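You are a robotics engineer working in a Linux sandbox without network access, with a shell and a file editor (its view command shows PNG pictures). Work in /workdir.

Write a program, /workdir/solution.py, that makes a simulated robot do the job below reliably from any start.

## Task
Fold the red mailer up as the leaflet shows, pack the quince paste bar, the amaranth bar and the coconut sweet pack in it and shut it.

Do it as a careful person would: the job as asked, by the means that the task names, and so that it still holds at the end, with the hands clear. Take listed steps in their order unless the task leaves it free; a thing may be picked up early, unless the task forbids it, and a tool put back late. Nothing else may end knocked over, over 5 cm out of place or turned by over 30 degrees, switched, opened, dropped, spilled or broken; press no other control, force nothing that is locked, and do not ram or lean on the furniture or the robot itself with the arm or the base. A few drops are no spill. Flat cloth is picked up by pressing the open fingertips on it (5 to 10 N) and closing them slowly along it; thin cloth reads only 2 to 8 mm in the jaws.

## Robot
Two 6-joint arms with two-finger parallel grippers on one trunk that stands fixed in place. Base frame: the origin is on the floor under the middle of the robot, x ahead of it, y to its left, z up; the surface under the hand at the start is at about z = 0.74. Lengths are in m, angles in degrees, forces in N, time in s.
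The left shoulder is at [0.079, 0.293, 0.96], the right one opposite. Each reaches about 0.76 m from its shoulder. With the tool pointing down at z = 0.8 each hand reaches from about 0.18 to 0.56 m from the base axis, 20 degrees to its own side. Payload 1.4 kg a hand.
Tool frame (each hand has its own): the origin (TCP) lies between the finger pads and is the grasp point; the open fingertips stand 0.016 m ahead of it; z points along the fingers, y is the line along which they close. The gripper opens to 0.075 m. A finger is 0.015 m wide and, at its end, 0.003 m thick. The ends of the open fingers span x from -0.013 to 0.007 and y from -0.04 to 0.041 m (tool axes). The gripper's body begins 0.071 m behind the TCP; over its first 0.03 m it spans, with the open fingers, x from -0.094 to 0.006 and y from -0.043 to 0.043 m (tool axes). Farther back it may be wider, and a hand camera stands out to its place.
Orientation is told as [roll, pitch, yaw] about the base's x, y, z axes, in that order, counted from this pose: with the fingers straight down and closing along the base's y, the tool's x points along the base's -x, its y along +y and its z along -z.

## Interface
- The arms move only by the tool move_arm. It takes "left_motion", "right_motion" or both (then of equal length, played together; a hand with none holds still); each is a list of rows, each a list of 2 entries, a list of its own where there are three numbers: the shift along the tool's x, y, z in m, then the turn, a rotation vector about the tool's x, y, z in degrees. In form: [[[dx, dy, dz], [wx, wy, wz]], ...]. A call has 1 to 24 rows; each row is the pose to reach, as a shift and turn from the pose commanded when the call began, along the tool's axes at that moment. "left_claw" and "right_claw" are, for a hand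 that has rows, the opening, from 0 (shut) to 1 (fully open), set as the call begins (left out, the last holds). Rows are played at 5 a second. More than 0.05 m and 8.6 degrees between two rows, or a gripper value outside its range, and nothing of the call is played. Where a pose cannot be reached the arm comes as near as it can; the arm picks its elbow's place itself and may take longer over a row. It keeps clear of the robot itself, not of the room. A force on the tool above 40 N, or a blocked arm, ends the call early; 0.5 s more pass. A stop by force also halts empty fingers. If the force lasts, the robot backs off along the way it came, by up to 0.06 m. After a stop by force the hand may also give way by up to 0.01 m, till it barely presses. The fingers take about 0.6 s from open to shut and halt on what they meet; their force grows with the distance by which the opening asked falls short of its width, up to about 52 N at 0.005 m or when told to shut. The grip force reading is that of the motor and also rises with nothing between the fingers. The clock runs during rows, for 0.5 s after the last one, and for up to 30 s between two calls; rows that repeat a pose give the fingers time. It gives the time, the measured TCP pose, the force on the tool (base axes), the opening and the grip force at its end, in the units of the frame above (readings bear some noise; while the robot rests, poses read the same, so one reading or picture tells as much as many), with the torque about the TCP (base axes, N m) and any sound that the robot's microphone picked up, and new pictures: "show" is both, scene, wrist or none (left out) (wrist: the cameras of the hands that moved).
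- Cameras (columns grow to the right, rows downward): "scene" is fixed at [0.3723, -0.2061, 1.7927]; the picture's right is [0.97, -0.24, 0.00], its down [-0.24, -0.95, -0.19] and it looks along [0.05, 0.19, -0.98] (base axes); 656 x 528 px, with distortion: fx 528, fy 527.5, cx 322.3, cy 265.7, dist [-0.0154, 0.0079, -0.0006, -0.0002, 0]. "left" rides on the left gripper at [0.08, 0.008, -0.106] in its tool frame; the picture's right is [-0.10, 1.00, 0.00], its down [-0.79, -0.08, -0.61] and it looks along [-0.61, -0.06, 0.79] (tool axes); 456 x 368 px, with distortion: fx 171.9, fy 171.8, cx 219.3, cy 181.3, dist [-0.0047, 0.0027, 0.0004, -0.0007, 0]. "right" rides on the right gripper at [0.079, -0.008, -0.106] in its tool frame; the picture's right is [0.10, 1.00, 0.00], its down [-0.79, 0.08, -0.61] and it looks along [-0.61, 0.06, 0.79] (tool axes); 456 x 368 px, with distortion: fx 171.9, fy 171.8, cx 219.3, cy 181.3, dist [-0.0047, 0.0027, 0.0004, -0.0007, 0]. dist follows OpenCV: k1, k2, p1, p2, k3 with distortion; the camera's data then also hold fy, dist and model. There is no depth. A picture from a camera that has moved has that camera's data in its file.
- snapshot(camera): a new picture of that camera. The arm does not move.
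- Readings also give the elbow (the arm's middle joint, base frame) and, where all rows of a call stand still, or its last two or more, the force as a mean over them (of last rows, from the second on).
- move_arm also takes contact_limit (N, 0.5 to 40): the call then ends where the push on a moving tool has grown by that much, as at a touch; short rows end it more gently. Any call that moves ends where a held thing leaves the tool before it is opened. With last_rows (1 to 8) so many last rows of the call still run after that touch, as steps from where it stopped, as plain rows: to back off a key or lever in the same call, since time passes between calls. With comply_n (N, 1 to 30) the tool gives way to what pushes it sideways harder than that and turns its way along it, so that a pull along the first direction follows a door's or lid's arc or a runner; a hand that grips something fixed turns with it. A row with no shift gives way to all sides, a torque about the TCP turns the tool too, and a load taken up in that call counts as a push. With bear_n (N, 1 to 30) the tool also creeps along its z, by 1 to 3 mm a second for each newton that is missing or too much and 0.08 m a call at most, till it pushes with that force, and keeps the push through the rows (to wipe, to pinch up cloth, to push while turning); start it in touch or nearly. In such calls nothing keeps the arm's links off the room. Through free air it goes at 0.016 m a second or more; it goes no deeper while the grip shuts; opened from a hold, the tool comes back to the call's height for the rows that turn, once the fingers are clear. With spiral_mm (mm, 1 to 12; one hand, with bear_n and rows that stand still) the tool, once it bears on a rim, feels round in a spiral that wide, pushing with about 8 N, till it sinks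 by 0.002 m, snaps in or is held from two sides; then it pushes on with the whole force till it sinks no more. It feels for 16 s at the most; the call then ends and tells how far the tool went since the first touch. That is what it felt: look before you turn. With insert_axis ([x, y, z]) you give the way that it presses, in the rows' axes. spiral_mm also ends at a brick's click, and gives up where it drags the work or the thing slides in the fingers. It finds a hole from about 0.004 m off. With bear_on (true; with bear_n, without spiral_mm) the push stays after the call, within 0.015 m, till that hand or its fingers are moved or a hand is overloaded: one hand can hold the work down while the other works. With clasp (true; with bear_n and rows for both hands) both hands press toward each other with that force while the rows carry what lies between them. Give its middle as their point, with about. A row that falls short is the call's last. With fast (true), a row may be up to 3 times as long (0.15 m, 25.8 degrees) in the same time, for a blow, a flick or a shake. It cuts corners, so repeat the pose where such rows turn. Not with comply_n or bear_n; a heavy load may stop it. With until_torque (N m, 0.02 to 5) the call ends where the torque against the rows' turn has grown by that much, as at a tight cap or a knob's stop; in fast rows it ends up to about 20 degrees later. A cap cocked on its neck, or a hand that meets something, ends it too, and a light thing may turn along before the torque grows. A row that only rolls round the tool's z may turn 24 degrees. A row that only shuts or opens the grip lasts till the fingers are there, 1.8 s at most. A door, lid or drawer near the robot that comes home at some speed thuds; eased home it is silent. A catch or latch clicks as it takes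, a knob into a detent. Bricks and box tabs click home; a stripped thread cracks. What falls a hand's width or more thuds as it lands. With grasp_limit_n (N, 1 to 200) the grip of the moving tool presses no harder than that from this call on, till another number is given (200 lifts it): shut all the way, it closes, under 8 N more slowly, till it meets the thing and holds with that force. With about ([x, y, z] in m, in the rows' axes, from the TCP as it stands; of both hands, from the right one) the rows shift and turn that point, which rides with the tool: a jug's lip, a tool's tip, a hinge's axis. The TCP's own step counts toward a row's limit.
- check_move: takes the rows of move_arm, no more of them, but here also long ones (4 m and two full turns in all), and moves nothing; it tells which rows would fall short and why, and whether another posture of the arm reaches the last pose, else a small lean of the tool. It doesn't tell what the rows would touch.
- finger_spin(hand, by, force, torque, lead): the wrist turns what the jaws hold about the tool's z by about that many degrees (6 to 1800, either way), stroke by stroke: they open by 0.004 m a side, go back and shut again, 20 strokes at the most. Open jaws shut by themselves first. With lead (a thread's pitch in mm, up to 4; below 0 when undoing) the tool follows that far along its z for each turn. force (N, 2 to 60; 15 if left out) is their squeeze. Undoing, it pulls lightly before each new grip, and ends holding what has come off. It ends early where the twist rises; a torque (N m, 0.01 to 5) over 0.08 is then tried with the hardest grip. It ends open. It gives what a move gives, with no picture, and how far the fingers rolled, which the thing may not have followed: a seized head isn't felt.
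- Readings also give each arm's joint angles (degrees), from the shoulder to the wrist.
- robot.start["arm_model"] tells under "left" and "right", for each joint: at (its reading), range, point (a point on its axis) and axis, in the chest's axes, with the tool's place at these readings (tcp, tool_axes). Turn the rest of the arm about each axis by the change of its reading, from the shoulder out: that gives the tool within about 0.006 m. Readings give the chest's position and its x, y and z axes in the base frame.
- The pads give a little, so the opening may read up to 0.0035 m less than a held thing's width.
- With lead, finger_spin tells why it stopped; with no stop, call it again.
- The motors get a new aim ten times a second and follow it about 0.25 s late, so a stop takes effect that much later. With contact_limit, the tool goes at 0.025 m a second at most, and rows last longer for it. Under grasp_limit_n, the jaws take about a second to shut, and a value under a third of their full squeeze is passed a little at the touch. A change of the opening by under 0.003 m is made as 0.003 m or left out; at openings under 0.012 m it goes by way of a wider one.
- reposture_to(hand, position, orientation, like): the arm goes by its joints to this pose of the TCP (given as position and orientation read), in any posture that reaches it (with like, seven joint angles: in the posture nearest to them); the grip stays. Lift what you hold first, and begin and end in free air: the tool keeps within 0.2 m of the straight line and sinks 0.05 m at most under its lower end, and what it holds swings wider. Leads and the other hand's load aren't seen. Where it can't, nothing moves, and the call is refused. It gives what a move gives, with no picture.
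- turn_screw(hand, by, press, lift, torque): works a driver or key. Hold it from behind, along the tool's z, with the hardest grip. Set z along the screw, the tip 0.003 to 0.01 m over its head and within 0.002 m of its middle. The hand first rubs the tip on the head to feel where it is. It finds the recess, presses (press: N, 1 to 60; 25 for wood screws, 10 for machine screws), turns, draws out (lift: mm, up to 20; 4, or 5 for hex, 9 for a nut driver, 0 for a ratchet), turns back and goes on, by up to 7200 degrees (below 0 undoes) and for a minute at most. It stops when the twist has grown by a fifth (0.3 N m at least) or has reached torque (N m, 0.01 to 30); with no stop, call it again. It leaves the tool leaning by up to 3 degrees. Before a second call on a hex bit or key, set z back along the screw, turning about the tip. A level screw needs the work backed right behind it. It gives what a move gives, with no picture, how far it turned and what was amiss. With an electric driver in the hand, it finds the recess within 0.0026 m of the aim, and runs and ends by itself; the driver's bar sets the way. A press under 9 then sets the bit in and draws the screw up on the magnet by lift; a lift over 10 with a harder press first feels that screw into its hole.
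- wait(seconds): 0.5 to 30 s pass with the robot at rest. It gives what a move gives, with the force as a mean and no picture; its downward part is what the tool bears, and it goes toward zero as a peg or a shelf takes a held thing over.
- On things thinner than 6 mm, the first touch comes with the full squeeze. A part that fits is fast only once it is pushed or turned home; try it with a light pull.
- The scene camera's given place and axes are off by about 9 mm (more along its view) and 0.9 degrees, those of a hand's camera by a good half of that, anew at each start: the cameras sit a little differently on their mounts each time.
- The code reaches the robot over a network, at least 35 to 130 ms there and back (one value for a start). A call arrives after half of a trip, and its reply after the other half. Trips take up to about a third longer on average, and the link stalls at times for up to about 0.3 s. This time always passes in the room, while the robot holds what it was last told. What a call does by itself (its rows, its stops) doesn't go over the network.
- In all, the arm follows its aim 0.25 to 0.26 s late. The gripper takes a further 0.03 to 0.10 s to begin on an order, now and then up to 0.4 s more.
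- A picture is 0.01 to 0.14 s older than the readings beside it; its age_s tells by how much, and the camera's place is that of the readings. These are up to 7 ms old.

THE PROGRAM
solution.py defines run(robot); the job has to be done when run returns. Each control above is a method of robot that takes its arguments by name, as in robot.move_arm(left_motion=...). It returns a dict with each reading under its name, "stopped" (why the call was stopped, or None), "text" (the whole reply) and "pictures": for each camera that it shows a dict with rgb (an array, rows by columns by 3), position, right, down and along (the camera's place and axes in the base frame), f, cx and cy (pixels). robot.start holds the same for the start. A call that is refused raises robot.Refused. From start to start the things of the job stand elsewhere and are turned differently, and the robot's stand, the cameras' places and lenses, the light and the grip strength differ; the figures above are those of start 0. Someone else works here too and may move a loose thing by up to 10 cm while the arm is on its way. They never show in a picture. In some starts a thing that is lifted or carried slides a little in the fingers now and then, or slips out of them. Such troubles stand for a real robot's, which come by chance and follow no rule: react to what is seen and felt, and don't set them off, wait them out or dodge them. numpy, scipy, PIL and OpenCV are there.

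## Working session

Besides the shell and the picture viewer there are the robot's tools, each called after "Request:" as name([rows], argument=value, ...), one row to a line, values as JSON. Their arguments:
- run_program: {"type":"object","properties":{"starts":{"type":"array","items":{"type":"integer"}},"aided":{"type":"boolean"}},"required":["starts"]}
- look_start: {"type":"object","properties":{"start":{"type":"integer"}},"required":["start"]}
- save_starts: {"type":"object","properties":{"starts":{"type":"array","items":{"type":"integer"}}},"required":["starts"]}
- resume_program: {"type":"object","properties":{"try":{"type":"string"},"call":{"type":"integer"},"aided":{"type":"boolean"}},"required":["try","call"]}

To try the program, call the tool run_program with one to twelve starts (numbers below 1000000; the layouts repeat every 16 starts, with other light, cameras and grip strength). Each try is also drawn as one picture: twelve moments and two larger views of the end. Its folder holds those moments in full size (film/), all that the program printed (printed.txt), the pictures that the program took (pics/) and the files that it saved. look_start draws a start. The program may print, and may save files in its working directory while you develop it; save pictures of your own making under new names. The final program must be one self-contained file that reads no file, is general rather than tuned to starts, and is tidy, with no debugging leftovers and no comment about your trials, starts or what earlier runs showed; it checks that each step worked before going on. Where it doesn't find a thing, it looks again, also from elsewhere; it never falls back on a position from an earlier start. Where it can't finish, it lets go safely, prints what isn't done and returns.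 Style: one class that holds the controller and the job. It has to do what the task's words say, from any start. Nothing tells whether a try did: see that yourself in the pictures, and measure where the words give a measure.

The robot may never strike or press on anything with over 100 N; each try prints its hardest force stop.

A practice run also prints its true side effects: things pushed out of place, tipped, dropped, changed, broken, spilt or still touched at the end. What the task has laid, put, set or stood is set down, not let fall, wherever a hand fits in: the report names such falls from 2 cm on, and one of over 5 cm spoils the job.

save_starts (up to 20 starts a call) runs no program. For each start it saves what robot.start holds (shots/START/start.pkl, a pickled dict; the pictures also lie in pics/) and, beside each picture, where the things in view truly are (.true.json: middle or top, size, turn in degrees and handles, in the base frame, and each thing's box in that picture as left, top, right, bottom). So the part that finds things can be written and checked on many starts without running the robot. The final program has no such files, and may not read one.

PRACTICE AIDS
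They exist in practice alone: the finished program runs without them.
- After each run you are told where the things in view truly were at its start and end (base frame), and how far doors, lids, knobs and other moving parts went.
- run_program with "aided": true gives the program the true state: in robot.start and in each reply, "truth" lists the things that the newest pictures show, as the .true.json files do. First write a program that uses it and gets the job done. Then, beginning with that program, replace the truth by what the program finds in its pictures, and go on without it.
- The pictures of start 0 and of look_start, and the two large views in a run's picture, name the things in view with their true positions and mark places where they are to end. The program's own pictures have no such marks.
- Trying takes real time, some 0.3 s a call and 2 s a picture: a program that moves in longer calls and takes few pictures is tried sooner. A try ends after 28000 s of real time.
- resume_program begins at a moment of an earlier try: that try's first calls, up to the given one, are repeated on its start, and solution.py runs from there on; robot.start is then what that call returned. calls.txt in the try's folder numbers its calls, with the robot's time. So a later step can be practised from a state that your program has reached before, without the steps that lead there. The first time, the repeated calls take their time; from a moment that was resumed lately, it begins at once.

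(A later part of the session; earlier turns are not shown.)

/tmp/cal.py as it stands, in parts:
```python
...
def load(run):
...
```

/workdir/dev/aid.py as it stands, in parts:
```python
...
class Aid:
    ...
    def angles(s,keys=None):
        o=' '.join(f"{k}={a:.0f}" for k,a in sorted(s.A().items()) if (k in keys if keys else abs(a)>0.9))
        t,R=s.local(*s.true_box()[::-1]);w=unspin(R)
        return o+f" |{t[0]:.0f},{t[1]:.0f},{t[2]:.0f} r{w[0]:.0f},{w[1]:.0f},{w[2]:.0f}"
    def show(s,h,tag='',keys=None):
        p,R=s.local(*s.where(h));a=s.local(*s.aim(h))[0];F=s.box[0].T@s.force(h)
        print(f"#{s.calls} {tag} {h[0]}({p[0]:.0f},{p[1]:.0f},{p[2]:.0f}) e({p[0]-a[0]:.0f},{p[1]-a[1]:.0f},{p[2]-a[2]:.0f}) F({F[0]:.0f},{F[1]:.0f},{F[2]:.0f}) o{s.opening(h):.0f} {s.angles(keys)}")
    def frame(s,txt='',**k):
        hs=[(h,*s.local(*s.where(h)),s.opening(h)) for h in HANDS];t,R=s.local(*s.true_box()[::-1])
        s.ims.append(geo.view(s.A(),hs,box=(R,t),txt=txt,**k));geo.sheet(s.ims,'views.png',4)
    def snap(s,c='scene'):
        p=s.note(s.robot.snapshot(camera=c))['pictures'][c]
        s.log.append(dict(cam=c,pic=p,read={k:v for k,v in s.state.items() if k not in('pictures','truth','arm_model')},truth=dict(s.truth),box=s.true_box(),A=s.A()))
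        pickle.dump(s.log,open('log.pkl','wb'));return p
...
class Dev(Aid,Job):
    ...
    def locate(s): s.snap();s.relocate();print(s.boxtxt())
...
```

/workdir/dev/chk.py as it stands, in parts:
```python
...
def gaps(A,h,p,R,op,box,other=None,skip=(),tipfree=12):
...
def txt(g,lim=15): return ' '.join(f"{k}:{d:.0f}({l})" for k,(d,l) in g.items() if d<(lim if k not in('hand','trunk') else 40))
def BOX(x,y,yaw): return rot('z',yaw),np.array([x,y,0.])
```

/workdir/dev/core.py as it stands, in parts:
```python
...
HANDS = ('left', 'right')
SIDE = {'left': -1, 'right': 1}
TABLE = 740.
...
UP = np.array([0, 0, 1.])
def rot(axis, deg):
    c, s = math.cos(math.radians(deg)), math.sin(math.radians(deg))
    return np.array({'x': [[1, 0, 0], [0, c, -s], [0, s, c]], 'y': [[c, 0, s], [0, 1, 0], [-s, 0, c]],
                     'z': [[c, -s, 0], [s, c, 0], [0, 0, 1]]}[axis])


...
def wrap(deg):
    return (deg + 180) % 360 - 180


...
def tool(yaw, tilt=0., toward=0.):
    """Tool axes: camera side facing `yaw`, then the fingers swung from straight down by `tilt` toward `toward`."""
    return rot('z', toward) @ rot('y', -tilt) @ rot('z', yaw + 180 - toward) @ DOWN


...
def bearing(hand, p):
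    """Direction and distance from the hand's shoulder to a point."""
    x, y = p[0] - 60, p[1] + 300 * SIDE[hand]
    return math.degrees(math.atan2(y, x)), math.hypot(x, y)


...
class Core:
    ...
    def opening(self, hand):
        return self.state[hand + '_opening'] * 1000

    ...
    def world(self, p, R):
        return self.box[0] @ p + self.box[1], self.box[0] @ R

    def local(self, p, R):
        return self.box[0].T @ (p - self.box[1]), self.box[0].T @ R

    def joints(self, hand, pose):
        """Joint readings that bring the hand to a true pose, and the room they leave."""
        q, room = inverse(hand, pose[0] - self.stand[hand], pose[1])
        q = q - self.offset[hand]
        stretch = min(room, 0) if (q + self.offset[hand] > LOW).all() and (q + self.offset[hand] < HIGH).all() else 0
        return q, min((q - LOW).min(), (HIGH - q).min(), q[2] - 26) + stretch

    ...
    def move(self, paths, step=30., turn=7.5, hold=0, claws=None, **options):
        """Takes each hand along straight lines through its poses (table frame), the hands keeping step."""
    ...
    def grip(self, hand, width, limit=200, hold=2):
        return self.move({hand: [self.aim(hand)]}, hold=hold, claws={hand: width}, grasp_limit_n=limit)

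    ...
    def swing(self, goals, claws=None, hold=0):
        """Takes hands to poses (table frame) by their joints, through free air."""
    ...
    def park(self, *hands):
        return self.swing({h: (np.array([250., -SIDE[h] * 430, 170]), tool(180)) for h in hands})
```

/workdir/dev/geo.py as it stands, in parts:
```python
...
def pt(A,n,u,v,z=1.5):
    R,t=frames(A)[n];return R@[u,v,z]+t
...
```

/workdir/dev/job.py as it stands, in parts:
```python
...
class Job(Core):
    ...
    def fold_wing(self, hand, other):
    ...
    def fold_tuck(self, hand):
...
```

View /workdir/runs/063_start12/views.png

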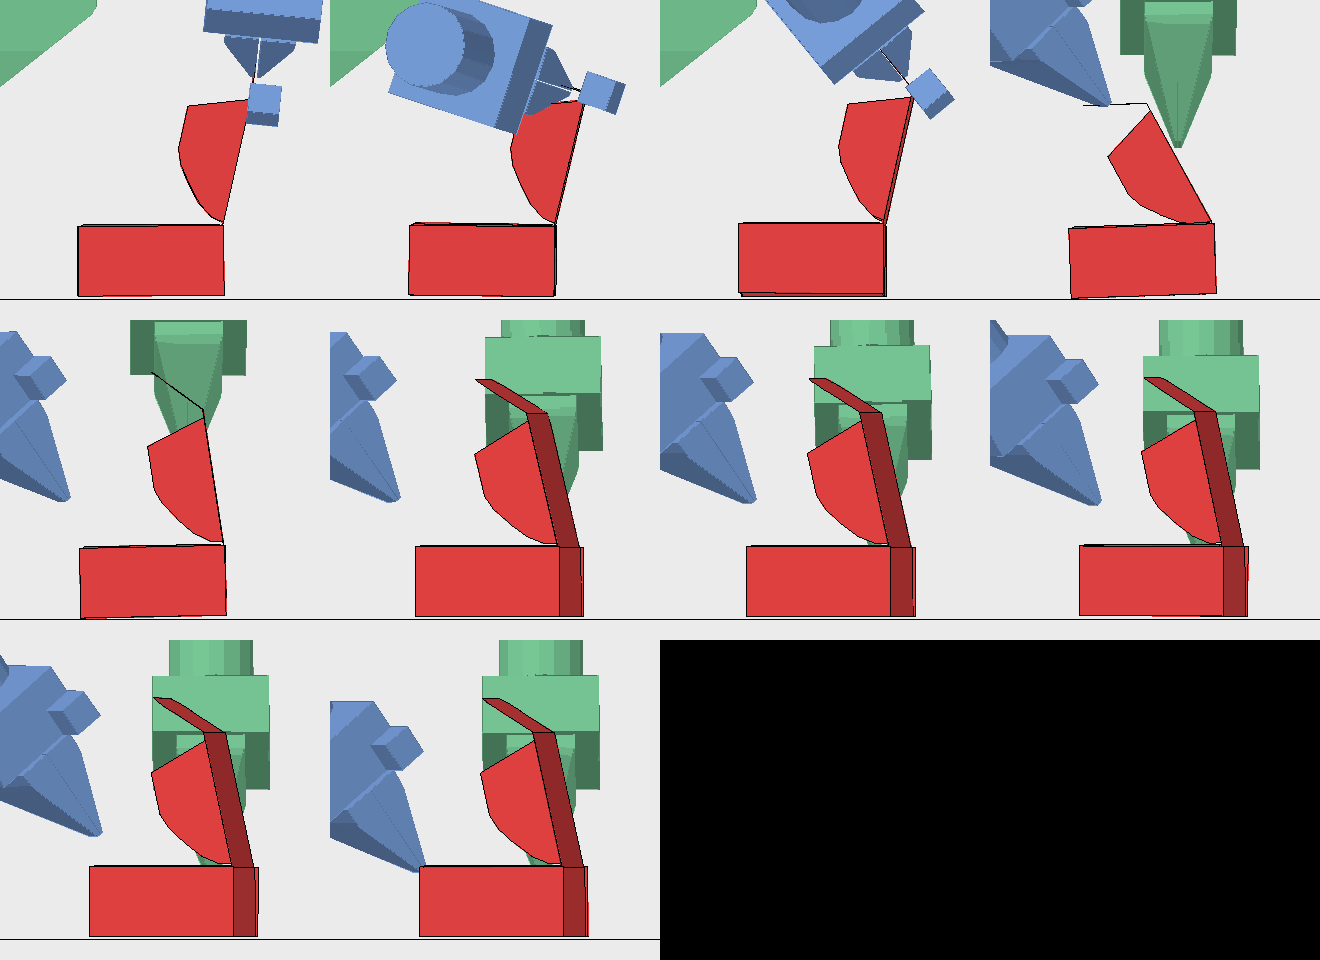

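```bash
cd /workdir; python3 - <<'E'
import json,glob,math,pickle
import numpy as np
f=glob.glob('shots/12/pics/*scene*.true.json') or glob.glob('pics/*true.json')
print(f[:3])
d=json.load(open(f[0]))
T=d if isinstance(d,list) else d.get('things',d)
for t in T:
    if 'mailer ' not in t['name']: print(t)
E
ls shots/12 shots/12/pics | head -20; ls pics | head
```

```text
['shots/12/pics/000_scene.true.json']
{'name': 'red mailer', 'centre': [0.386, 0.015, 0.741], 'size': [0.196, 0.118, 0.003], 'yaw': -84.0, 'tilt': 0, 'foot_top_z': [0.74, 0.743], 'box': [229, 275, 341, 361]}
{'name': 'quince paste bar', 'centre': [0.333, 0.281, 0.75], 'size': [0.044, 0.085, 0.02], 'yaw': -149.0, 'tilt': 0, 'foot_top_z': [0.74, 0.76], 'box': [142, 300, 156, 314]}
{'name': 'amaranth bar', 'centre': [0.581, 0.278, 0.749], 'size': [0.044, 0.085, 0.018], 'yaw': 22.0, 'tilt': 0, 'foot_top_z': [0.74, 0.758], 'box': [162, 162, 210, 191]}
{'name': 'coconut sweet pack', 'centre': [0.531, -0.208, 0.749], 'size': [0.044, 0.085, 0.018], 'yaw': -17.0, 'tilt': 0, 'foot_top_z': [0.74, 0.758], 'box': [408, 252, 461, 299]}
shots/12:
pics
start.pkl

shots/12/pics:
000_left.json
000_left.png
000_left.true.json
000_right.json
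000_right.png
000_right.true.json
000_scene.json
000_scene.png
000_scene.true.json
```

```bash
cd /workdir; cat > /tmp/sw.py <<'E'
import json,glob,math,pickle,sys
sys.path.insert(0,'/workdir/dev')
from sight import *
S={}
for n in range(16):
    T={}
    for f in glob.glob(f'shots/{n}/pics/*.true.json'):
        for t in json.load(open(f)): T[t['name']]=t
    o=f"{n:2d} box {T['red mailer']['centre'][0]*1000:.0f},{T['red mailer']['centre'][1]*1000:.0f},{T['red mailer']['yaw']:.0f} "
    S[n]=T
    for k,h in (('quince paste bar','left'),('amaranth bar','left'),('coconut sweet pack','right')):
        if k not in T: o+='| none ';continue
        t=T[k];p=np.array(t['centre'])*1000;b,r=bearing(h,p)
        o+=f"| {p[0]:.0f},{p[1]:.0f} r{r:.0f} rel{abs((t['yaw']+90-b+90)%180-90):.0f} h{t['size'][2]*1000:.0f} w{t['size'][0]*1000:.0f} "
    print(o,[k for k in T if 'mailer' not in k and 'bar' not in k and 'sweet' not in k])
pickle.dump(S,open('dev/truth16.pkl','wb'))
E
python3 /tmp/sw.py
```

```text
Traceback (most recent call last):
  File "/tmp/sw.py", line 8, in <module>
    for t in json.load(open(f)): T[t['name']]=t
                                   ~^^^^^^^^
TypeError: string indices must be integers, not 'str'
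```

```bash
cd /workdir; python3 - <<'E'
import cv2,numpy as np
ims=[cv2.resize(cv2.imread(f'shots/{n}/pics/000_scene.png'),(492,396)) for n in range(16)]
cv2.imwrite('/tmp/all.png',np.vstack([np.hstack(ims[i:i+4]) for i in range(0,16,4)]))
E
```

```text
(no output)
```

View /tmp/all.png

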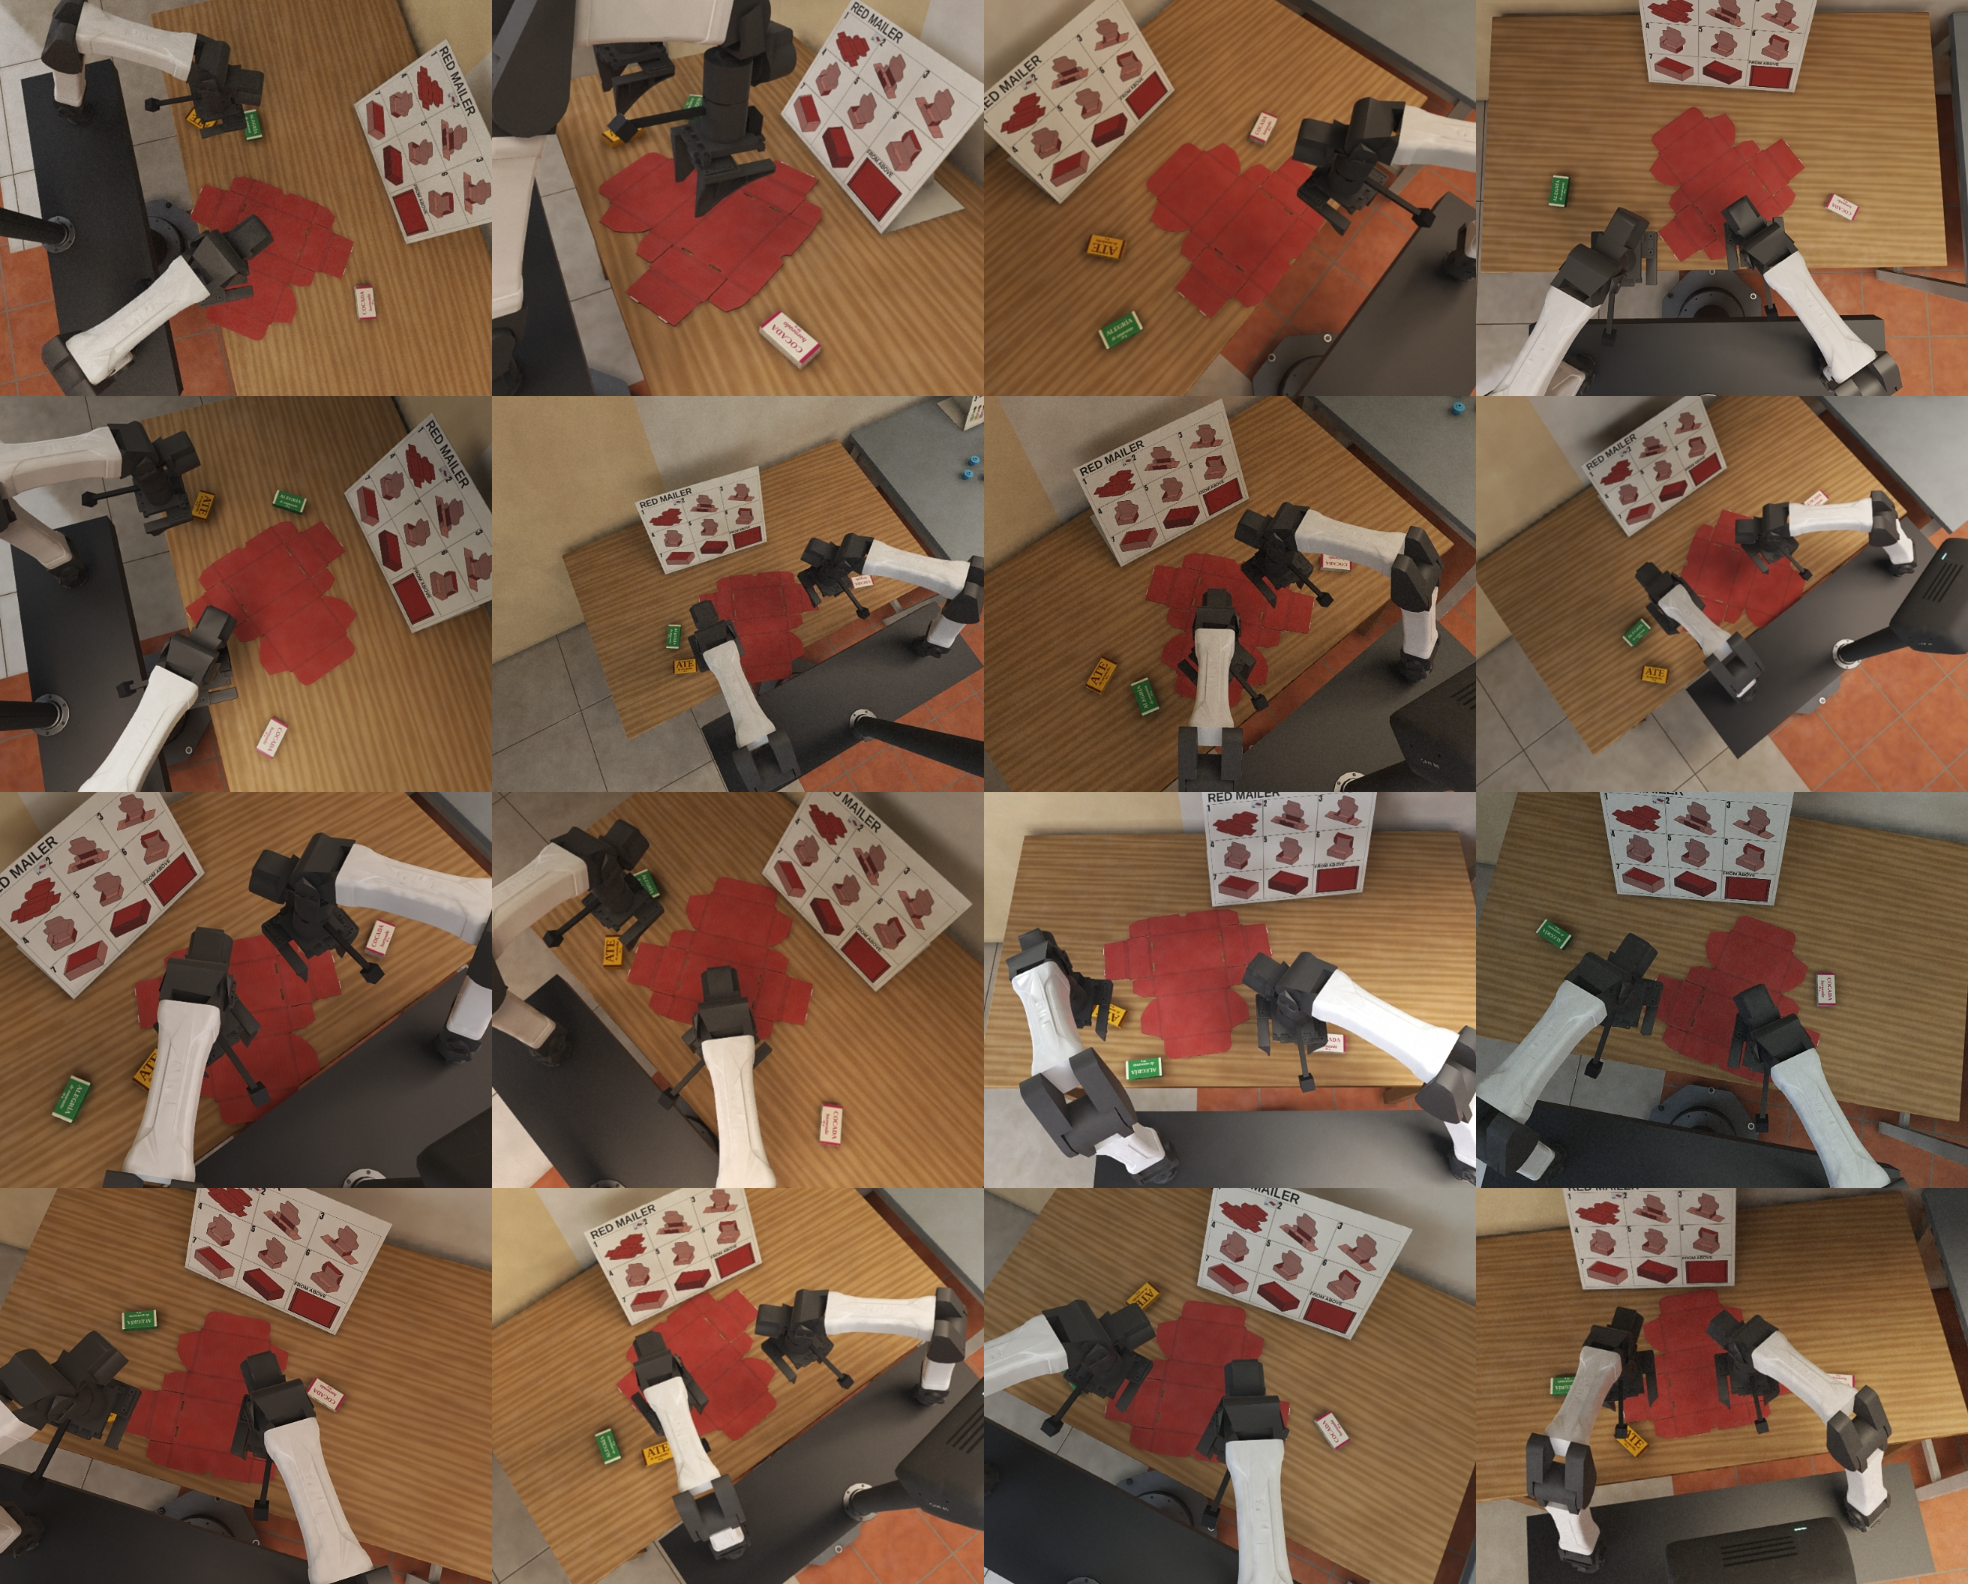

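```bash
cd /workdir; sed -i "s/for t in json.load(open(f)): T\[t\['name'\]\]=t/for t in (lambda d: d if isinstance(d,list) else d['things'])(json.load(open(f))): T[t['name']]=t/" /tmp/sw.py; python3 /tmp/sw.py; python3 -c "
import json;d=json.load(open('/workdir/shots/12/pics/000_scene.true.json'));print([k for k in d]);print({k:v for k,v in d.items() if k!='things'})"
```

```text
 0 box 472,-105,144 | 359,245 r304 rel38 h20 w44 | 494,198 r446 rel79 h18 w44 | 661,-349 r603 rel85 h18 w44  []
 1 box 465,-91,28 | 363,269 r305 rel23 h20 w44 | 551,308 r491 rel54 h18 w44 | 444,-336 r386 rel67 h18 w44  []
 2 box 446,-118,-89 | 678,136 r639 rel45 h20 w44 | 520,244 r463 rel78 h18 w44 | 603,-348 r545 rel70 h18 w44  []
 3 box 475,-72,-54 | 386,192 r343 rel30 h20 w44 | 504,410 r457 rel21 h18 w44 | 448,-377 r396 rel72 h18 w44  []
 4 box 508,201,-162 | 399,447 r369 rel34 h20 w44 | 631,394 r579 rel44 h18 w44 | 408,-181 r368 rel27 h18 w44  []
 5 box 453,74,69 | 362,413 r322 rel47 h20 w44 | 476,407 r430 rel43 h18 w44 | 346,-312 r286 rel76 h18 w44  []
 6 box 502,-119,38 | 540,263 r481 rel61 h20 w44 | 428,212 r378 rel3 h18 w44 | 398,-410 r355 rel63 h18 w44  []
 7 box 407,125,125 | 263,486 r275 rel2 h20 w44 | 407,454 r380 rel73 h18 w44 | 400,-289 r340 rel89 h18 w44  []
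 8 box 425,-64,65 | 378,181 r340 rel49 h20 w44 | 422,346 r365 rel64 h18 w44 | 334,-391 r289 rel41 h18 w44  []
 9 box 428,205,-58 | 291,439 r270 rel17 h20 w44 | 466,524 r464 rel43 h18 w44 | 379,-205 r333 rel22 h18 w44  []
10 box 586,276,98 | 411,464 r387 rel42 h20 w44 | 271,369 r222 rel78 h18 w44 | 332,-74 r354 rel45 h18 w44  []
11 box 424,-30,-101 | 432,287 r372 rel1 h20 w44 | 572,465 r538 rel49 h18 w44 | 549,-253 r491 rel4 h18 w44  []
12 box 386,15,-84 | 333,281 r274 rel55 h20 w44 | 581,278 r521 rel66 h18 w44 | 531,-208 r480 rel62 h18 w44  []
13 box 547,90,95 | 352,322 r293 rel69 h20 w44 | 446,421 r405 rel30 h18 w44 | 452,-249 r395 rel56 h18 w44  []
14 box 401,-12,-72 | 595,246 r538 rel11 h20 w44 | 341,290 r281 rel61 h18 w44 | 502,-324 r443 rel62 h18 w44  []
15 box 441,-4,-87 | 324,201 r282 rel60 h20 w44 | 493,351 r436 rel78 h18 w44 | 405,-345 r348 rel84 h18 w44  []
['time_s', 'things']
{'time_s': 0.0}
```

```bash
cd /workdir; cat >> dev/job.py <<'E'

    def grips(self, hand, centre, yaw, leans=(35,), skews=(0,)):
        """Ways to take a sweet across its width, with the room that each leaves in the joints."""
        for camera in (yaw + skew + end for skew in skews for end in (0, 180)):
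            for lean in leans:
                p, R = np.array([*centre[:2], 7.]), tool(camera, lean, camera + 180)
                yield min(self.joints(hand, (p + z * UP, R))[1] for z in (0, 80)), p, R

    def pack(self, name, u):
        centre, yaw = self.sweet(name)
        hand = 'left' if centre[1] > 0 else 'right'
        room, p, R = max(self.grips(hand, centre, yaw), key=lambda grip: grip[0]);print(room)
        self.swing({hand: (p + 70 * UP, R)}, {hand: 75}, hold=1);self.snap(hand)
        self.move({hand: [(p, R)]}, step=25, hold=1)
        self.grip(hand, 0, limit=5, hold=6);self.show(hand,'gripped');print(self.state[hand+'_grip_force'])
        R_in = rot('y', -u / 5) @ tool(270, 35, 90)

        def above(height):
            return self.world(np.array([u, 4, 13.]) + height * rot('y', -u / 5) @ UP, R_in)
        self.move({hand: [(p + 85 * UP, R)]});self.show(hand,'lifted')
        self.move({hand: [above(80)]}, step=45, hold=1);self.show(hand,'over');self.snap(hand)
        self.move({hand: [above(0)]}, step=20, hold=2);self.show(hand,'down');self.frame(az=-90,el=0)
        self.grip(hand, self.opening(hand) + 8);self.show(hand,'open')
        self.move({hand: [above(80)]})
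        return hand
E
cat >> dev/aid.py <<'E'
def _sweet(s,name):
    t=s.truth[name];return np.array(t['centre'])*1000-TABLE*UP,t['yaw']+90
def _where(s):
    o=''
    for n in SWEETS:
        t=s.truth[n];p=s.local(np.array(t['centre'])*1000-TABLE*UP,np.eye(3))[0];o+=f"{n[:3]} {p[0]:.0f},{p[1]:.0f},{p[2]:.0f} y{wrap(t['yaw']-math.degrees(math.atan2(s.box[0][1,0],s.box[0][0,0]))):.0f} t{t['tilt']} | "
    return o
SWEETS=('quince paste bar','amaranth bar','coconut sweet pack')
Dev.sweet=_sweet;Dev.sweets=_where
E
cat > solution.py <<'E'
import sys,time
sys.path.insert(0,'/workdir/dev')
from aid import *
def run(robot):
    b=Dev(robot,F=10,T=9);sh=b.show
    K=['F','L','T'];b.show=lambda h,t='':(sh(h,t,K))
    print(b.angles(),b.sweets())
    for n,u in zip(SWEETS,(52,-52,0)):
        h=b.pack(n,u);b.park(h);b.locate();print(b.calls,b.sweets())
E
```

```text
(no output)
```

Request:
resume_program(try="054_start12", call=176, aided=true)

```text
start 12: the program ran to its end; ended at 330 s after 37 calls; force stops 0; side effects: coconut sweet pack was let fall 4 cm into its place; picture: runs/064_start12/film.png
truly, at the start (base frame, m): red mailer middle [0.386, 0.015, 0.741], turned -84.0 degrees; quince paste bar middle [0.333, 0.281, 0.75], turned -149.0 degrees; red mailer inside top [0.39, 0.016, 0.743], turned -84.0 degrees; amaranth bar middle [0.581, 0.278, 0.749], turned 22.0 degrees; coconut sweet pack middle [0.531, -0.208, 0.749], turned -17.0 degrees; red mailer right front ear middle [0.314, -0.115, 0.741], turned to -0.0 degrees (shut 90.0, open 0.0); red mailer right outer wall middle [0.401, -0.112, 0.741], turned to -0.0 degrees (shut 90.0, open 0.0); red mailer right wall top middle [0.404, -0.144, 0.741], turned to 0.0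 degrees (shut 90.0, open 0.0); red mailer right inner wall middle [0.408, -0.175, 0.741], turned to 0.0 degrees (shut 90.0, open 0.0); red mailer front wall middle [0.299, 0.005, 0.741], turned to 0.0 degrees (shut 90.0, open 0.0); red mailer right back ear middle [0.486, -0.096, 0.741], turned to 0.0 degrees (shut 90.0, open 0.0); red mailer left front ear middle [0.287, 0.126, 0.741], turned to -0.0 degrees (shut 90.0, open 0.0); red mailer left inner wall middle [0.365, 0.206, 0.741], turned to 0.0 degrees (shut 90.0, open 0.0); red mailer left wall top middle [0.369, 0.174, 0.741], turned to 0.0 degrees (shut 90.0, open 0.0); red mailer left outer wall middle [0.372, 0.142, 0.741], turned to -0.0 degrees (shut 90.0, open 0.0); red mailer back wall middle [0.474, 0.025, 0.741], turned to -0.0 degrees (shut 90.0, open 0.0)
truly, at the end (base frame, m): red mailer middle [0.223, 0.041, 0.741], turned -91.0 degrees; quince paste bar middle [0.229, -0.011, 0.753], turned -87.0 degrees; red mailer inside top [0.227, 0.041, 0.743], turned -91.0 degrees; amaranth bar middle [0.399, 0.083, 0.749], turned 67.0 degrees; coconut sweet pack middle [0.435, -0.084, 0.749], turned -102.0 degrees; red mailer left lid wing middle [0.305, 0.149, 0.854], turned to 0.1 degrees (shut 90.0, open 0.0); red mailer left wall top middle [0.224, 0.136, 0.8], turned to 82.2 degrees (shut 90.0, open 0.0); red mailer left outer wall middle [0.224, 0.14, 0.771], turned to 89.6 degrees (shut 90.0, open 0.0); red mailer left inner wall middle [0.224, 0.133, 0.772], turned to 97.0 degrees (shut 90.0, open 0.0); red mailer left front ear middle [0.191, 0.137, 0.769], turned to 89.5 degrees (shut 90.0, open 0.0); red mailer right lid wing middle [0.302, -0.068, 0.854], turned to 0.1 degrees (shut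 90.0, open 0.0); red mailer right wall top middle [0.222, -0.054, 0.8], turned to 80.5 degrees (shut 90.0, open 0.0); red mailer tuck flap middle [0.33, 0.04, 0.93], turned to 11.6 degrees (shut 90.0, open 0.0); red mailer lid middle [0.303, 0.04, 0.852], turned to -24.0 degrees (shut 90.0, open 0.0); red mailer right outer wall middle [0.222, -0.057, 0.771], turned to 89.6 degrees (shut 90.0, open 0.0); red mailer right back ear middle [0.254, -0.054, 0.769], turned to 89.5 degrees (shut 90.0, open 0.0)
truly, parts that move: red mailer right front ear turns from 90 (shut) to 0 (open) degrees: -0 at the start, -0 to 89.5 on the way, 89.5 at the end; red mailer right outer wall turns from 90 (shut) to 0 (open) degrees: -0 at the start, -0 to 89.6 on the way, 89.6 at the end; red mailer right wall top turns from 90 (shut) to 0 (open) degrees: 0 at the start, 0 to 80.6 on the way, 80.5 at the end; red mailer right inner wall turns from 90 (shut) to 0 (open) degrees: 0 at the start, 0 to 98.7 on the way, 98.7 at the end; red mailer front wall turns from 90 (shut) to 0 (open) degrees: 0 at the start, 0 to 90.6 on the way, 90.6 at the end; red mailer right back ear turns from 90 (shut) to 0 (open) degrees: 0 at the start, 0 to 89.5 on the way, 89.5 at the end; red mailer left front ear turns from 90 (shut) to 0 (open) degrees: -0 at the start, -0 to 90 on the way, 89.5 at the end; red mailer left inner wall turns from 90 (shut) to 0 (open) degrees: 0 at the start, 0 to 98.3 on the way, 97 at the end
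B=88 F=89 L=-14 T=11 lbe=90 lfe=90 li=98 lo=90 lt=81 rbe=90 rfe=90 ri=99 ro=90 rt=81 |-2,2,0 r0,-0,-1 qui -289,-56,10 y-58 t0 | ama -290,192,9 y113 t0 | coc 206,175,9 y47 t0 | 
33.220585766414985
#5 gripped l(-288,-57,8) e(0,-1,1) F(-0,0,-0) o44 F=89 L=-13 T=11 |-2,2,0 r0,0,-1
5.6
#6 lifted l(-288,-58,91) e(1,-2,-1) F(1,0,-1) o44 F=89 L=-13 T=11 |-2,2,0 r0,0,-1
#7 over l(36,2,91) e(-1,-2,-0) F(-3,-3,0) o44 F=89 L=-13 T=11 |-2,2,0 r0,0,-1
#9 down l(51,2,15) e(-1,-2,2) F(-1,-1,1) o44 F=89 L=-13 T=11 |-2,2,0 r-0,-0,-1
#10 open l(52,2,14) e(-0,-2,1) F(-2,-1,1) o52 F=89 L=-13 T=11 |-2,2,0 r-0,-0,-1
box 388,-7 yaw -91.4
13 qui 51,2,13 y0 t0 | ama -290,187,9 y113 t0 | coc 207,175,9 y47 t0 | 
20.00487532020106
#17 gripped l(-289,186,7) e(0,-1,-0) F(0,-2,0) o44 F=89 L=-14 T=11 |-0,0,-0 r-0,0,-0
9.2
#18 lifted l(-289,184,91) e(1,-2,-1) F(-1,8,-1) o44 F=89 L=-14 T=11 |-0,0,-0 r-0,0,-0
#19 over l(-38,0,90) e(-1,-4,-1) F(-3,-2,-1) o44 F=89 L=-14 T=11 |76,-27,12 r0,7,-0
#21 down l(-64,10,28) e(-12,6,15) F(-7,-5,26) o43 F=89 L=-14 T=11 |80,-27,0 r-0,-0,-1
#22 open l(-63,10,25) e(-11,6,12) F(-7,-3,20) o50 F=89 L=-13 T=11 |88,-25,0 r-0,-0,-1
box 360,-101 yaw -91.5
25 qui 45,1,13 y1 t0 | ama -166,38,9 y-179 t0 | coc 112,201,9 y48 t0 | 
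63.56079102932652
#29 gripped r(113,199,8) e(1,-2,1) F(-0,-0,-0) o44 F=89 L=-13 T=11 |0,-0,-0 r0,-0,0
6.3
#30 lifted r(113,198,91) e(1,-3,-1) F(0,3,-3) o44 F=89 L=-13 T=11 |0,-0,-0 r0,-0,0
#31 over r(-1,4,94) e(-1,0,1) F(-2,2,2) o44 F=89 L=-7 T=11 |-124,-117,-0 r0,-0,-1
#33 down r(-20,60,53) e(-20,56,40) F(4,18,15) o44 F=91 L=-56 T=11 |-137,-144,1 r-0,-0,1
#34 open r(-19,59,52) e(-19,55,39) F(4,16,14) o52 F=91 L=-57 T=14 |-139,-144,1 r0,0,1
box 223,41 yaw -90.6
37 qui 52,7,13 y4 t0 | ama -44,176,9 y158 t0 | coc 123,213,9 y-11 t0 |
```

```bash
cd /workdir; python3 - <<'E'
s=open('dev/job.py').read()
s=s.replace("self.move({hand: [above(80)]}, step=45, hold=1)","self.move({hand: [self.world(np.array([SIDE[hand] * 260, -10, 93.]), R_in), above(80)]}, step=45, hold=1)")
open('dev/job.py','w').write(s)
E
cat > solution.py <<'E'
import sys,time
sys.path.insert(0,'/workdir/dev')
from aid import *
def run(robot):
    b=Dev(robot,F=10,T=9);sh=b.show
    K=['F','L','T'];b.show=lambda h,t='':(sh(h,t,K) if t in('down','open') else 0)
    for n,u in zip(SWEETS,(52,-52,0)):
        h=b.pack(n,u);b.park(h);b.locate();print(b.calls,b.sweets())
    K=['F','L','T','lw','rw']
    b.fold_wing('right','left');b.park(*HANDS);b.locate();print(b.calls,b.angles(K))
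    b.fold_wing('left','right');b.park(*HANDS);b.locate();print(b.calls,b.angles(K))
    b.fold_tuck('right');b.park(*HANDS);b.locate();print(b.calls,b.angles(K),b.sweets())
E
```

```text
(no output)
```

Request:
resume_program(try="054_start12", call=176, aided=true)

```text
start 12: the program ran to its end; ended at 382 s after 63 calls; force stops 0; side effects: none; picture: runs/065_start12/film.png
truly, at the start (base frame, m): red mailer middle [0.386, 0.015, 0.741], turned -84.0 degrees; quince paste bar middle [0.333, 0.281, 0.75], turned -149.0 degrees; red mailer inside top [0.39, 0.016, 0.743], turned -84.0 degrees; amaranth bar middle [0.581, 0.278, 0.749], turned 22.0 degrees; coconut sweet pack middle [0.531, -0.208, 0.749], turned -17.0 degrees; red mailer right front ear middle [0.314, -0.115, 0.741], turned to -0.0 degrees (shut 90.0, open 0.0); red mailer right outer wall middle [0.401, -0.112, 0.741], turned to -0.0 degrees (shut 90.0, open 0.0); red mailer right wall top middle [0.404, -0.144, 0.741], turned to 0.0 degrees (shut 90.0, open 0.0); red mailer right inner wall middle [0.408, -0.175, 0.741], turned to 0.0 degrees (shut 90.0, open 0.0); red mailer front wall middle [0.299, 0.005, 0.741], turned to 0.0 degrees (shut 90.0, open 0.0); red mailer right back ear middle [0.486, -0.096, 0.741], turned to 0.0 degrees (shut 90.0, open 0.0); red mailer left front ear middle [0.287, 0.126, 0.741], turned to -0.0 degrees (shut 90.0, open 0.0); red mailer left inner wall middle [0.365, 0.206, 0.741], turned to 0.0 degrees (shut 90.0, open 0.0); red mailer left wall top middle [0.369, 0.174, 0.741], turned to 0.0 degrees (shut 90.0, open 0.0); red mailer left outer wall middle [0.372, 0.142, 0.741], turned to -0.0 degrees (shut 90.0, open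 0.0); red mailer back wall middle [0.474, 0.025, 0.741], turned to -0.0 degrees (shut 90.0, open 0.0)
truly, at the end (base frame, m): red mailer middle [0.382, -0.005, 0.741], turned -92.0 degrees; quince paste bar middle [0.38, -0.061, 0.753], turned -91.0 degrees; red mailer inside top [0.386, -0.005, 0.743], turned -92.0 degrees; amaranth bar middle [0.385, 0.049, 0.752], turned 88.0 degrees; coconut sweet pack middle [0.383, -0.007, 0.752], turned -92.0 degrees; red mailer right wall top middle [0.378, -0.1, 0.8], turned to 80.6 degrees (shut 90.0, open 0.0); red mailer right outer wall middle [0.378, -0.104, 0.771], turned to 89.6 degrees (shut 90.0, open 0.0); red mailer left front ear middle [0.353, 0.091, 0.769], turned to 89.5 degrees (shut 90.0, open 0.0); red mailer left wall top middle [0.386, 0.09, 0.8], turned to 81.0 degrees (shut 90.0, open 0.0); red mailer right lid wing middle [0.428, -0.094, 0.861], turned to 90.8 degrees (shut 90.0, open 0.0); red mailer right inner wall middle [0.379, -0.097, 0.772], turned to 98.6 degrees (shut 90.0, open 0.0); red mailer left outer wall middle [0.386, 0.093, 0.771], turned to 89.6 degrees (shut 90.0, open 0.0); red mailer left inner wall middle [0.386, 0.086, 0.772], turned to 98.2 degrees (shut 90.0, open 0.0); red mailer left lid wing middle [0.435, 0.079, 0.861], turned to 90.7 degrees (shut 90.0, open 0.0)
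truly, parts that move: red mailer right front ear turns from 90 (shut) to 0 (open) degrees: -0 at the start, -0 to 89.5 on the way, 89.5 at the end; red mailer right outer wall turns from 90 (shut) to 0 (open) degrees: -0 at the start, -0 to 89.6 on the way, 89.6 at the end; red mailer right wall top turns from 90 (shut) to 0 (open) degrees: 0 at the start, 0 to 80.6 on the way, 80.6 at the end; red mailer right inner wall turns from 90 (shut) to 0 (open) degrees: 0 at the start, 0 to 98.6 on the way, 98.6 at the end; red mailer front wall turns from 90 (shut) to 0 (open) degrees: 0 at the start, 0 to 89.4 on the way, 89.4 at the end; red mailer right back ear turns from 90 (shut) to 0 (open) degrees: 0 at the start, 0 to 89.5 on the way, 89.5 at the end; red mailer left front ear turns from 90 (shut) to 0 (open) degrees: -0 at the start, -0 to 89.5 on the way, 89.5 at the end; red mailer left inner wall turns from 90 (shut) to 0 (open) degrees: 0 at the start, 0 to 98.3 on the way, 98.2 at the end
33.220585766414985
6.0
#9 down l(51,2,15) e(-1,-2,2) F(-2,-2,2) o44 F=89 L=-13 T=11 |-2,2,0 r-0,-0,-1
#10 open l(52,2,13) e(0,-2,-0) F(-0,0,1) o52 F=89 L=-13 T=11 |-2,2,0 r-0,-0,-1
box 388,-7 yaw -91.4
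13 qui 51,1,13 y0 t0 | ama -290,187,9 y113 t0 | coc 207,175,9 y47 t0 | 
20.00487532020106
6.4
#21 down l(-52,2,15) e(0,-2,2) F(1,0,2) o44 F=89 L=-14 T=11 |-0,0,0 r-0,0,-0
#22 open l(-53,2,14) e(-1,-2,1) F(2,1,0) o52 F=89 L=-14 T=11 |-0,0,0 r-0,0,-0
box 388,-7 yaw -91.5
25 qui 51,1,13 y1 t0 | ama -54,1,12 y-179 t0 | coc 206,176,9 y48 t0 | 
63.56079102932652
6.6
#33 down r(2,1,14) e(2,-3,1) F(0,-0,0) o44 F=89 L=-14 T=11 |0,0,0 r-0,-0,0
#34 open r(1,2,13) e(1,-2,-0) F(1,-1,1) o52 F=89 L=-14 T=11 |0,0,0 r-0,-0,0
box 387,-7 yaw -91.5
37 qui 56,2,13 y2 t0 | ama -54,1,12 y-180 t0 | coc 2,3,12 y0 t0 | 
box 383,-2 yaw -91.9
46 F=89 L=-14 T=8 lw=0 rw=91 |0,0,0 r-0,-0,-0
box 382,-6 yaw -91.4
55 F=89 L=-14 T=8 lw=91 rw=91 |0,0,0 r-0,0,0
box 382,-5 yaw -92.3
63 F=89 L=-11 T=44 lw=91 rw=91 |0,0,0 r-1,0,0 qui 56,0,13 y1 t0 | ama -54,1,12 y-180 t0 | coc 2,1,12 y0 t0 |
```

```bash
cd /workdir; tail -3 runs/065_start12/calls.txt | cut -c1-150
cat > /tmp/k1.py <<'E'
import sys;sys.path.insert(0,'/workdir/dev')
from chk import *
for x0 in (380,410):
  box=BOX(x0,0,-90)
  for cam,tilt,to in [(270,45,90),(270,55,90),(300,45,120),(300,55,120),(315,50,135),(30,38,120),(0,45,110),(0,55,120)]:
    R=tool(cam,tilt,to)
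    print(x0,cam,tilt,to)
    for L,T in ((58,44),(58,114),(70,112)):
        A=dict(F=90,B=90,L=L,T=T,lo=90,ro=90,lt=81,rt=81,li=99,ri=99,lw=90,rw=90,lfe=90,rfe=90,lbe=90,rbe=90)
        p=geo.pt(A,'T',12,231.6+(38 if L<60 else 26),-4)
        pl=geo.pt(A,'L',-5,116.9+42,-2)
        g=gaps(A,'right',p,R,0,box,other=('left',pl,tool(180,20,0),0),tipfree=8)
        print('   ',p.round(),txt(g,8),'room %.0f'%g['room'][0],g['room'][1])
  print('left',txt(gaps(A,'left',pl,tool(180,20,0),0,box),100))
E
python3 /tmp/k1.py
```

```text
237 379.9 s move_arm
238 382.3 s move_arm
239 382.4 s snapshot
380 270 45 90
    [ 12. -77. 118.] trunk:0(cam) T:8(fin+1) hand:37(fin-1/body) room 49 [ 63  13 123  20 129  54]
    [ 12. -49.  83.] trunk:21(cam) L:1(fin+1) T:1(fin+1) hand:10(fin+1/body) room 51 [ 59  20 124   9 127  49]
    [ 12. -53.  72.] trunk:24(cam) L:0(fin+1) T:-0(fin+1) hand:10(fin+1/body) room 50 [ 59  21 125   7 127  50]
380 270 55 90
    [ 12. -77. 118.] trunk:0(cam) T:6(fin+1) room 39 [ 67  13 129   9 139  54]
    [ 12. -49.  83.] trunk:34(wrist) L:8(fin+1) T:4(fin+1) hand:28(fin+1/body) room 41 [ 63  20 130  -4 137  48]
    [ 12. -53.  72.] trunk:23(wrist) L:1(fin+1) T:1(fin+1) hand:28(fin+1/body) room 41 [ 63  22 131  -6 137  49]
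380 300 45 120
    [ 12. -77. 118.] trunk:11(cam) T:7(fin-1) hand:27(fin-1/body) room 38 [ 56   4 137  -3 108  19]
    [ 12. -49.  83.] trunk:39(cam) L:-0(fin-1) T:-1(fin-1) hand:3(fin-1/body) room 38 [ 52  13 137 -13 105  16]
    [ 12. -53.  72.] trunk:39(cam) L:-1(fin-1) T:-1(fin+1) hand:3(fin-1/body) room 37 [ 53  15 138 -16 106  16]
380 300 55 120
    [ 12. -77. 118.] trunk:9(cam) T:5(fin-1) room 28 [ 59   3 147 -21 113  17]
    [ 12. -49.  83.] L:5(fin-1) T:2(fin-1) hand:15(fin-1/body) room 29 [ 54  14 146 -32 109  14]
    [ 12. -53.  72.] trunk:35(wrist) L:0(fin-1) T:-1(fin-1) hand:15(fin-1/body) room 28 [ 55  16 147 -36 110  15]
380 315 50 135
    [ 12. -77. 118.] trunk:34(cam) T:5(fin-1) hand:29(body/body) room 30 [ 52   1 145 -16  95   4]
    [ 12. -49.  83.] L:2(fin-1) T:1(fin-1) hand:4(body/body) room 31 [ 47  12 144 -26  92   2]
    [ 12. -53.  72.] L:-0(fin-1) T:-0(fin-1) hand:2(body/body) room 30 [ 48  14 145 -29  92   2]
380 30 38 120
    [ 12. -77. 118.] trunk:11(body) room 42 [ 65   9 133   5 111 -61]
    [ 12. -49.  83.] trunk:27(body) T:4(fin-1) hand:38(body/body) room 41 [ 60  18 134  -5 108 -65]
    [ 12. -53.  72.] trunk:22(body) T:2(fin-1) hand:38(body/body) room 40 [ 61  19 135  -8 109 -65]
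380 0 45 110
    [ 12. -77. 118.] trunk:25(body) T:7(fin+1) room 44 [ 67  12 131   2 121 -33]
    [ 12. -49.  83.] trunk:36(wrist) T:7(fin-1) room 43 [ 63  20 132  -8 119 -37]
    [ 12. -53.  72.] trunk:25(wrist) T:6(fin-1) room 42 [ 63  22 133 -11 119 -36]
380 0 55 120
    [ 12. -77. 118.] trunk:13(body) T:5(fin+1) room 29 [ 67   8 146 -23 119 -37]
    [ 12. -49.  83.] trunk:14(wrist) T:7(fin-1) room 30 [ 62  19 145 -34 116 -40]
    [ 12. -53.  72.] trunk:3(wrist) T:6(fin-1) room 29 [ 63  21 146 -37 116 -40]
left table:86(fin+1) B:41(fin+1) L:9(fin-1) T:56(fin-1) rt:85(fin+1) rw:78(fin-1) lbe:96(cam) lo:92(cam) lt:78(fin+1) li:93(cam) lw:77(cam) room:46([ 39  39  86  42  75 -49])
410 270 45 90
    [ 12. -77. 118.] trunk:22(cam) T:8(fin+1) hand:37(fin-1/body) room 51 [ 58  15 120  17 127  49]
    [ 12. -49.  83.] L:1(fin+1) T:1(fin+1) hand:10(fin+1/body) room 53 [ 55  22 120   7 125  45]
    [ 12. -53.  72.] L:0(fin+1) T:-0(fin+1) hand:10(fin+1/body) room 53 [ 55  24 122   5 125  45]
410 270 55 90
    [ 12. -77. 118.] trunk:20(cam) T:6(fin+1) room 42 [ 62  15 128   4 136  47]
    [ 12. -49.  83.] L:8(fin+1) T:4(fin+1) hand:28(fin+1/body) room 44 [ 58  22 128  -7 134  43]
    [ 12. -53.  72.] trunk:40(wrist) L:1(fin+1) T:1(fin+1) hand:28(fin+1/body) room 44 [ 59  24 129  -9 134  43]
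410 300 45 120
    [ 12. -77. 118.] T:7(fin-1) hand:27(fin-1/body) room 42 [ 52   8 133  -4 105  16]
    [ 12. -49.  83.] L:-0(fin-1) T:-1(fin-1) hand:3(fin-1/body) room 43 [ 48  17 132 -12 102  13]
    [ 12. -53.  72.] L:-1(fin-1) T:-1(fin+1) hand:3(fin-1/body) room 41 [ 48  18 134 -15 103  13]
410 300 55 120
    [ 12. -77. 118.] trunk:39(cam) T:5(fin-1) room 31 [ 54   6 144 -22 109  14]
    [ 12. -49.  83.] L:5(fin-1) T:2(fin-1) hand:15(fin-1/body) room 33 [ 49  17 142 -32 106  11]
    [ 12. -53.  72.] L:0(fin-1) T:-1(fin-1) hand:15(fin-1/body) room 32 [ 50  19 143 -35 106  12]
410 315 50 135
    [ 12. -77. 118.] T:5(fin-1) hand:29(body/body) room 34 [ 47   5 141 -16  92   1]
    [ 12. -49.  83.] L:2(fin-1) T:1(fin-1) hand:4(body/body) room 36 [ 43  15 139 -24  89  -1]
    [ 12. -53.  72.] L:-0(fin-1) T:-0(fin-1) hand:2(body/body) room 35 [ 44  17 140 -27  89  -1]
410 30 38 120
    [ 12. -77. 118.] trunk:34(body) room 44 [ 60  12 131   3 108 -65]
    [ 12. -49.  83.] T:4(fin-1) hand:38(body/body) room 45 [ 56  20 130  -5 106 -69]
    [ 12. -53.  72.] T:2(fin-1) hand:38(body/body) room 44 [ 57  22 131  -8 106 -69]
410 0 45 110
    [ 12. -77. 118.] T:7(fin+1) room 46 [ 62  14 129   0 118 -37]
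    [ 12. -49.  83.] T:7(fin-1) room 46 [ 58  22 129  -9 116 -41]
    [ 12. -53.  72.] T:6(fin-1) room 45 [ 59  24 130 -12 116 -40]
410 0 55 120
    [ 12. -77. 118.] T:5(fin+1) room 32 [ 61  11 143 -25 115 -41]
    [ 12. -49.  83.] trunk:32(wrist) T:7(fin-1) room 33 [ 57  21 142 -35 112 -44]
    [ 12. -53.  72.] trunk:21(wrist) T:6(fin-1) room 32 [ 58  23 143 -38 112 -43]
left table:86(fin+1) B:41(fin+1) L:9(fin-1) T:56(fin-1) rt:85(fin+1) rw:78(fin-1) lbe:96(cam) lo:92(cam) lt:78(fin+1) li:93(cam) lw:77(cam) room:35([ 37  45  77  47  74 -52])
```

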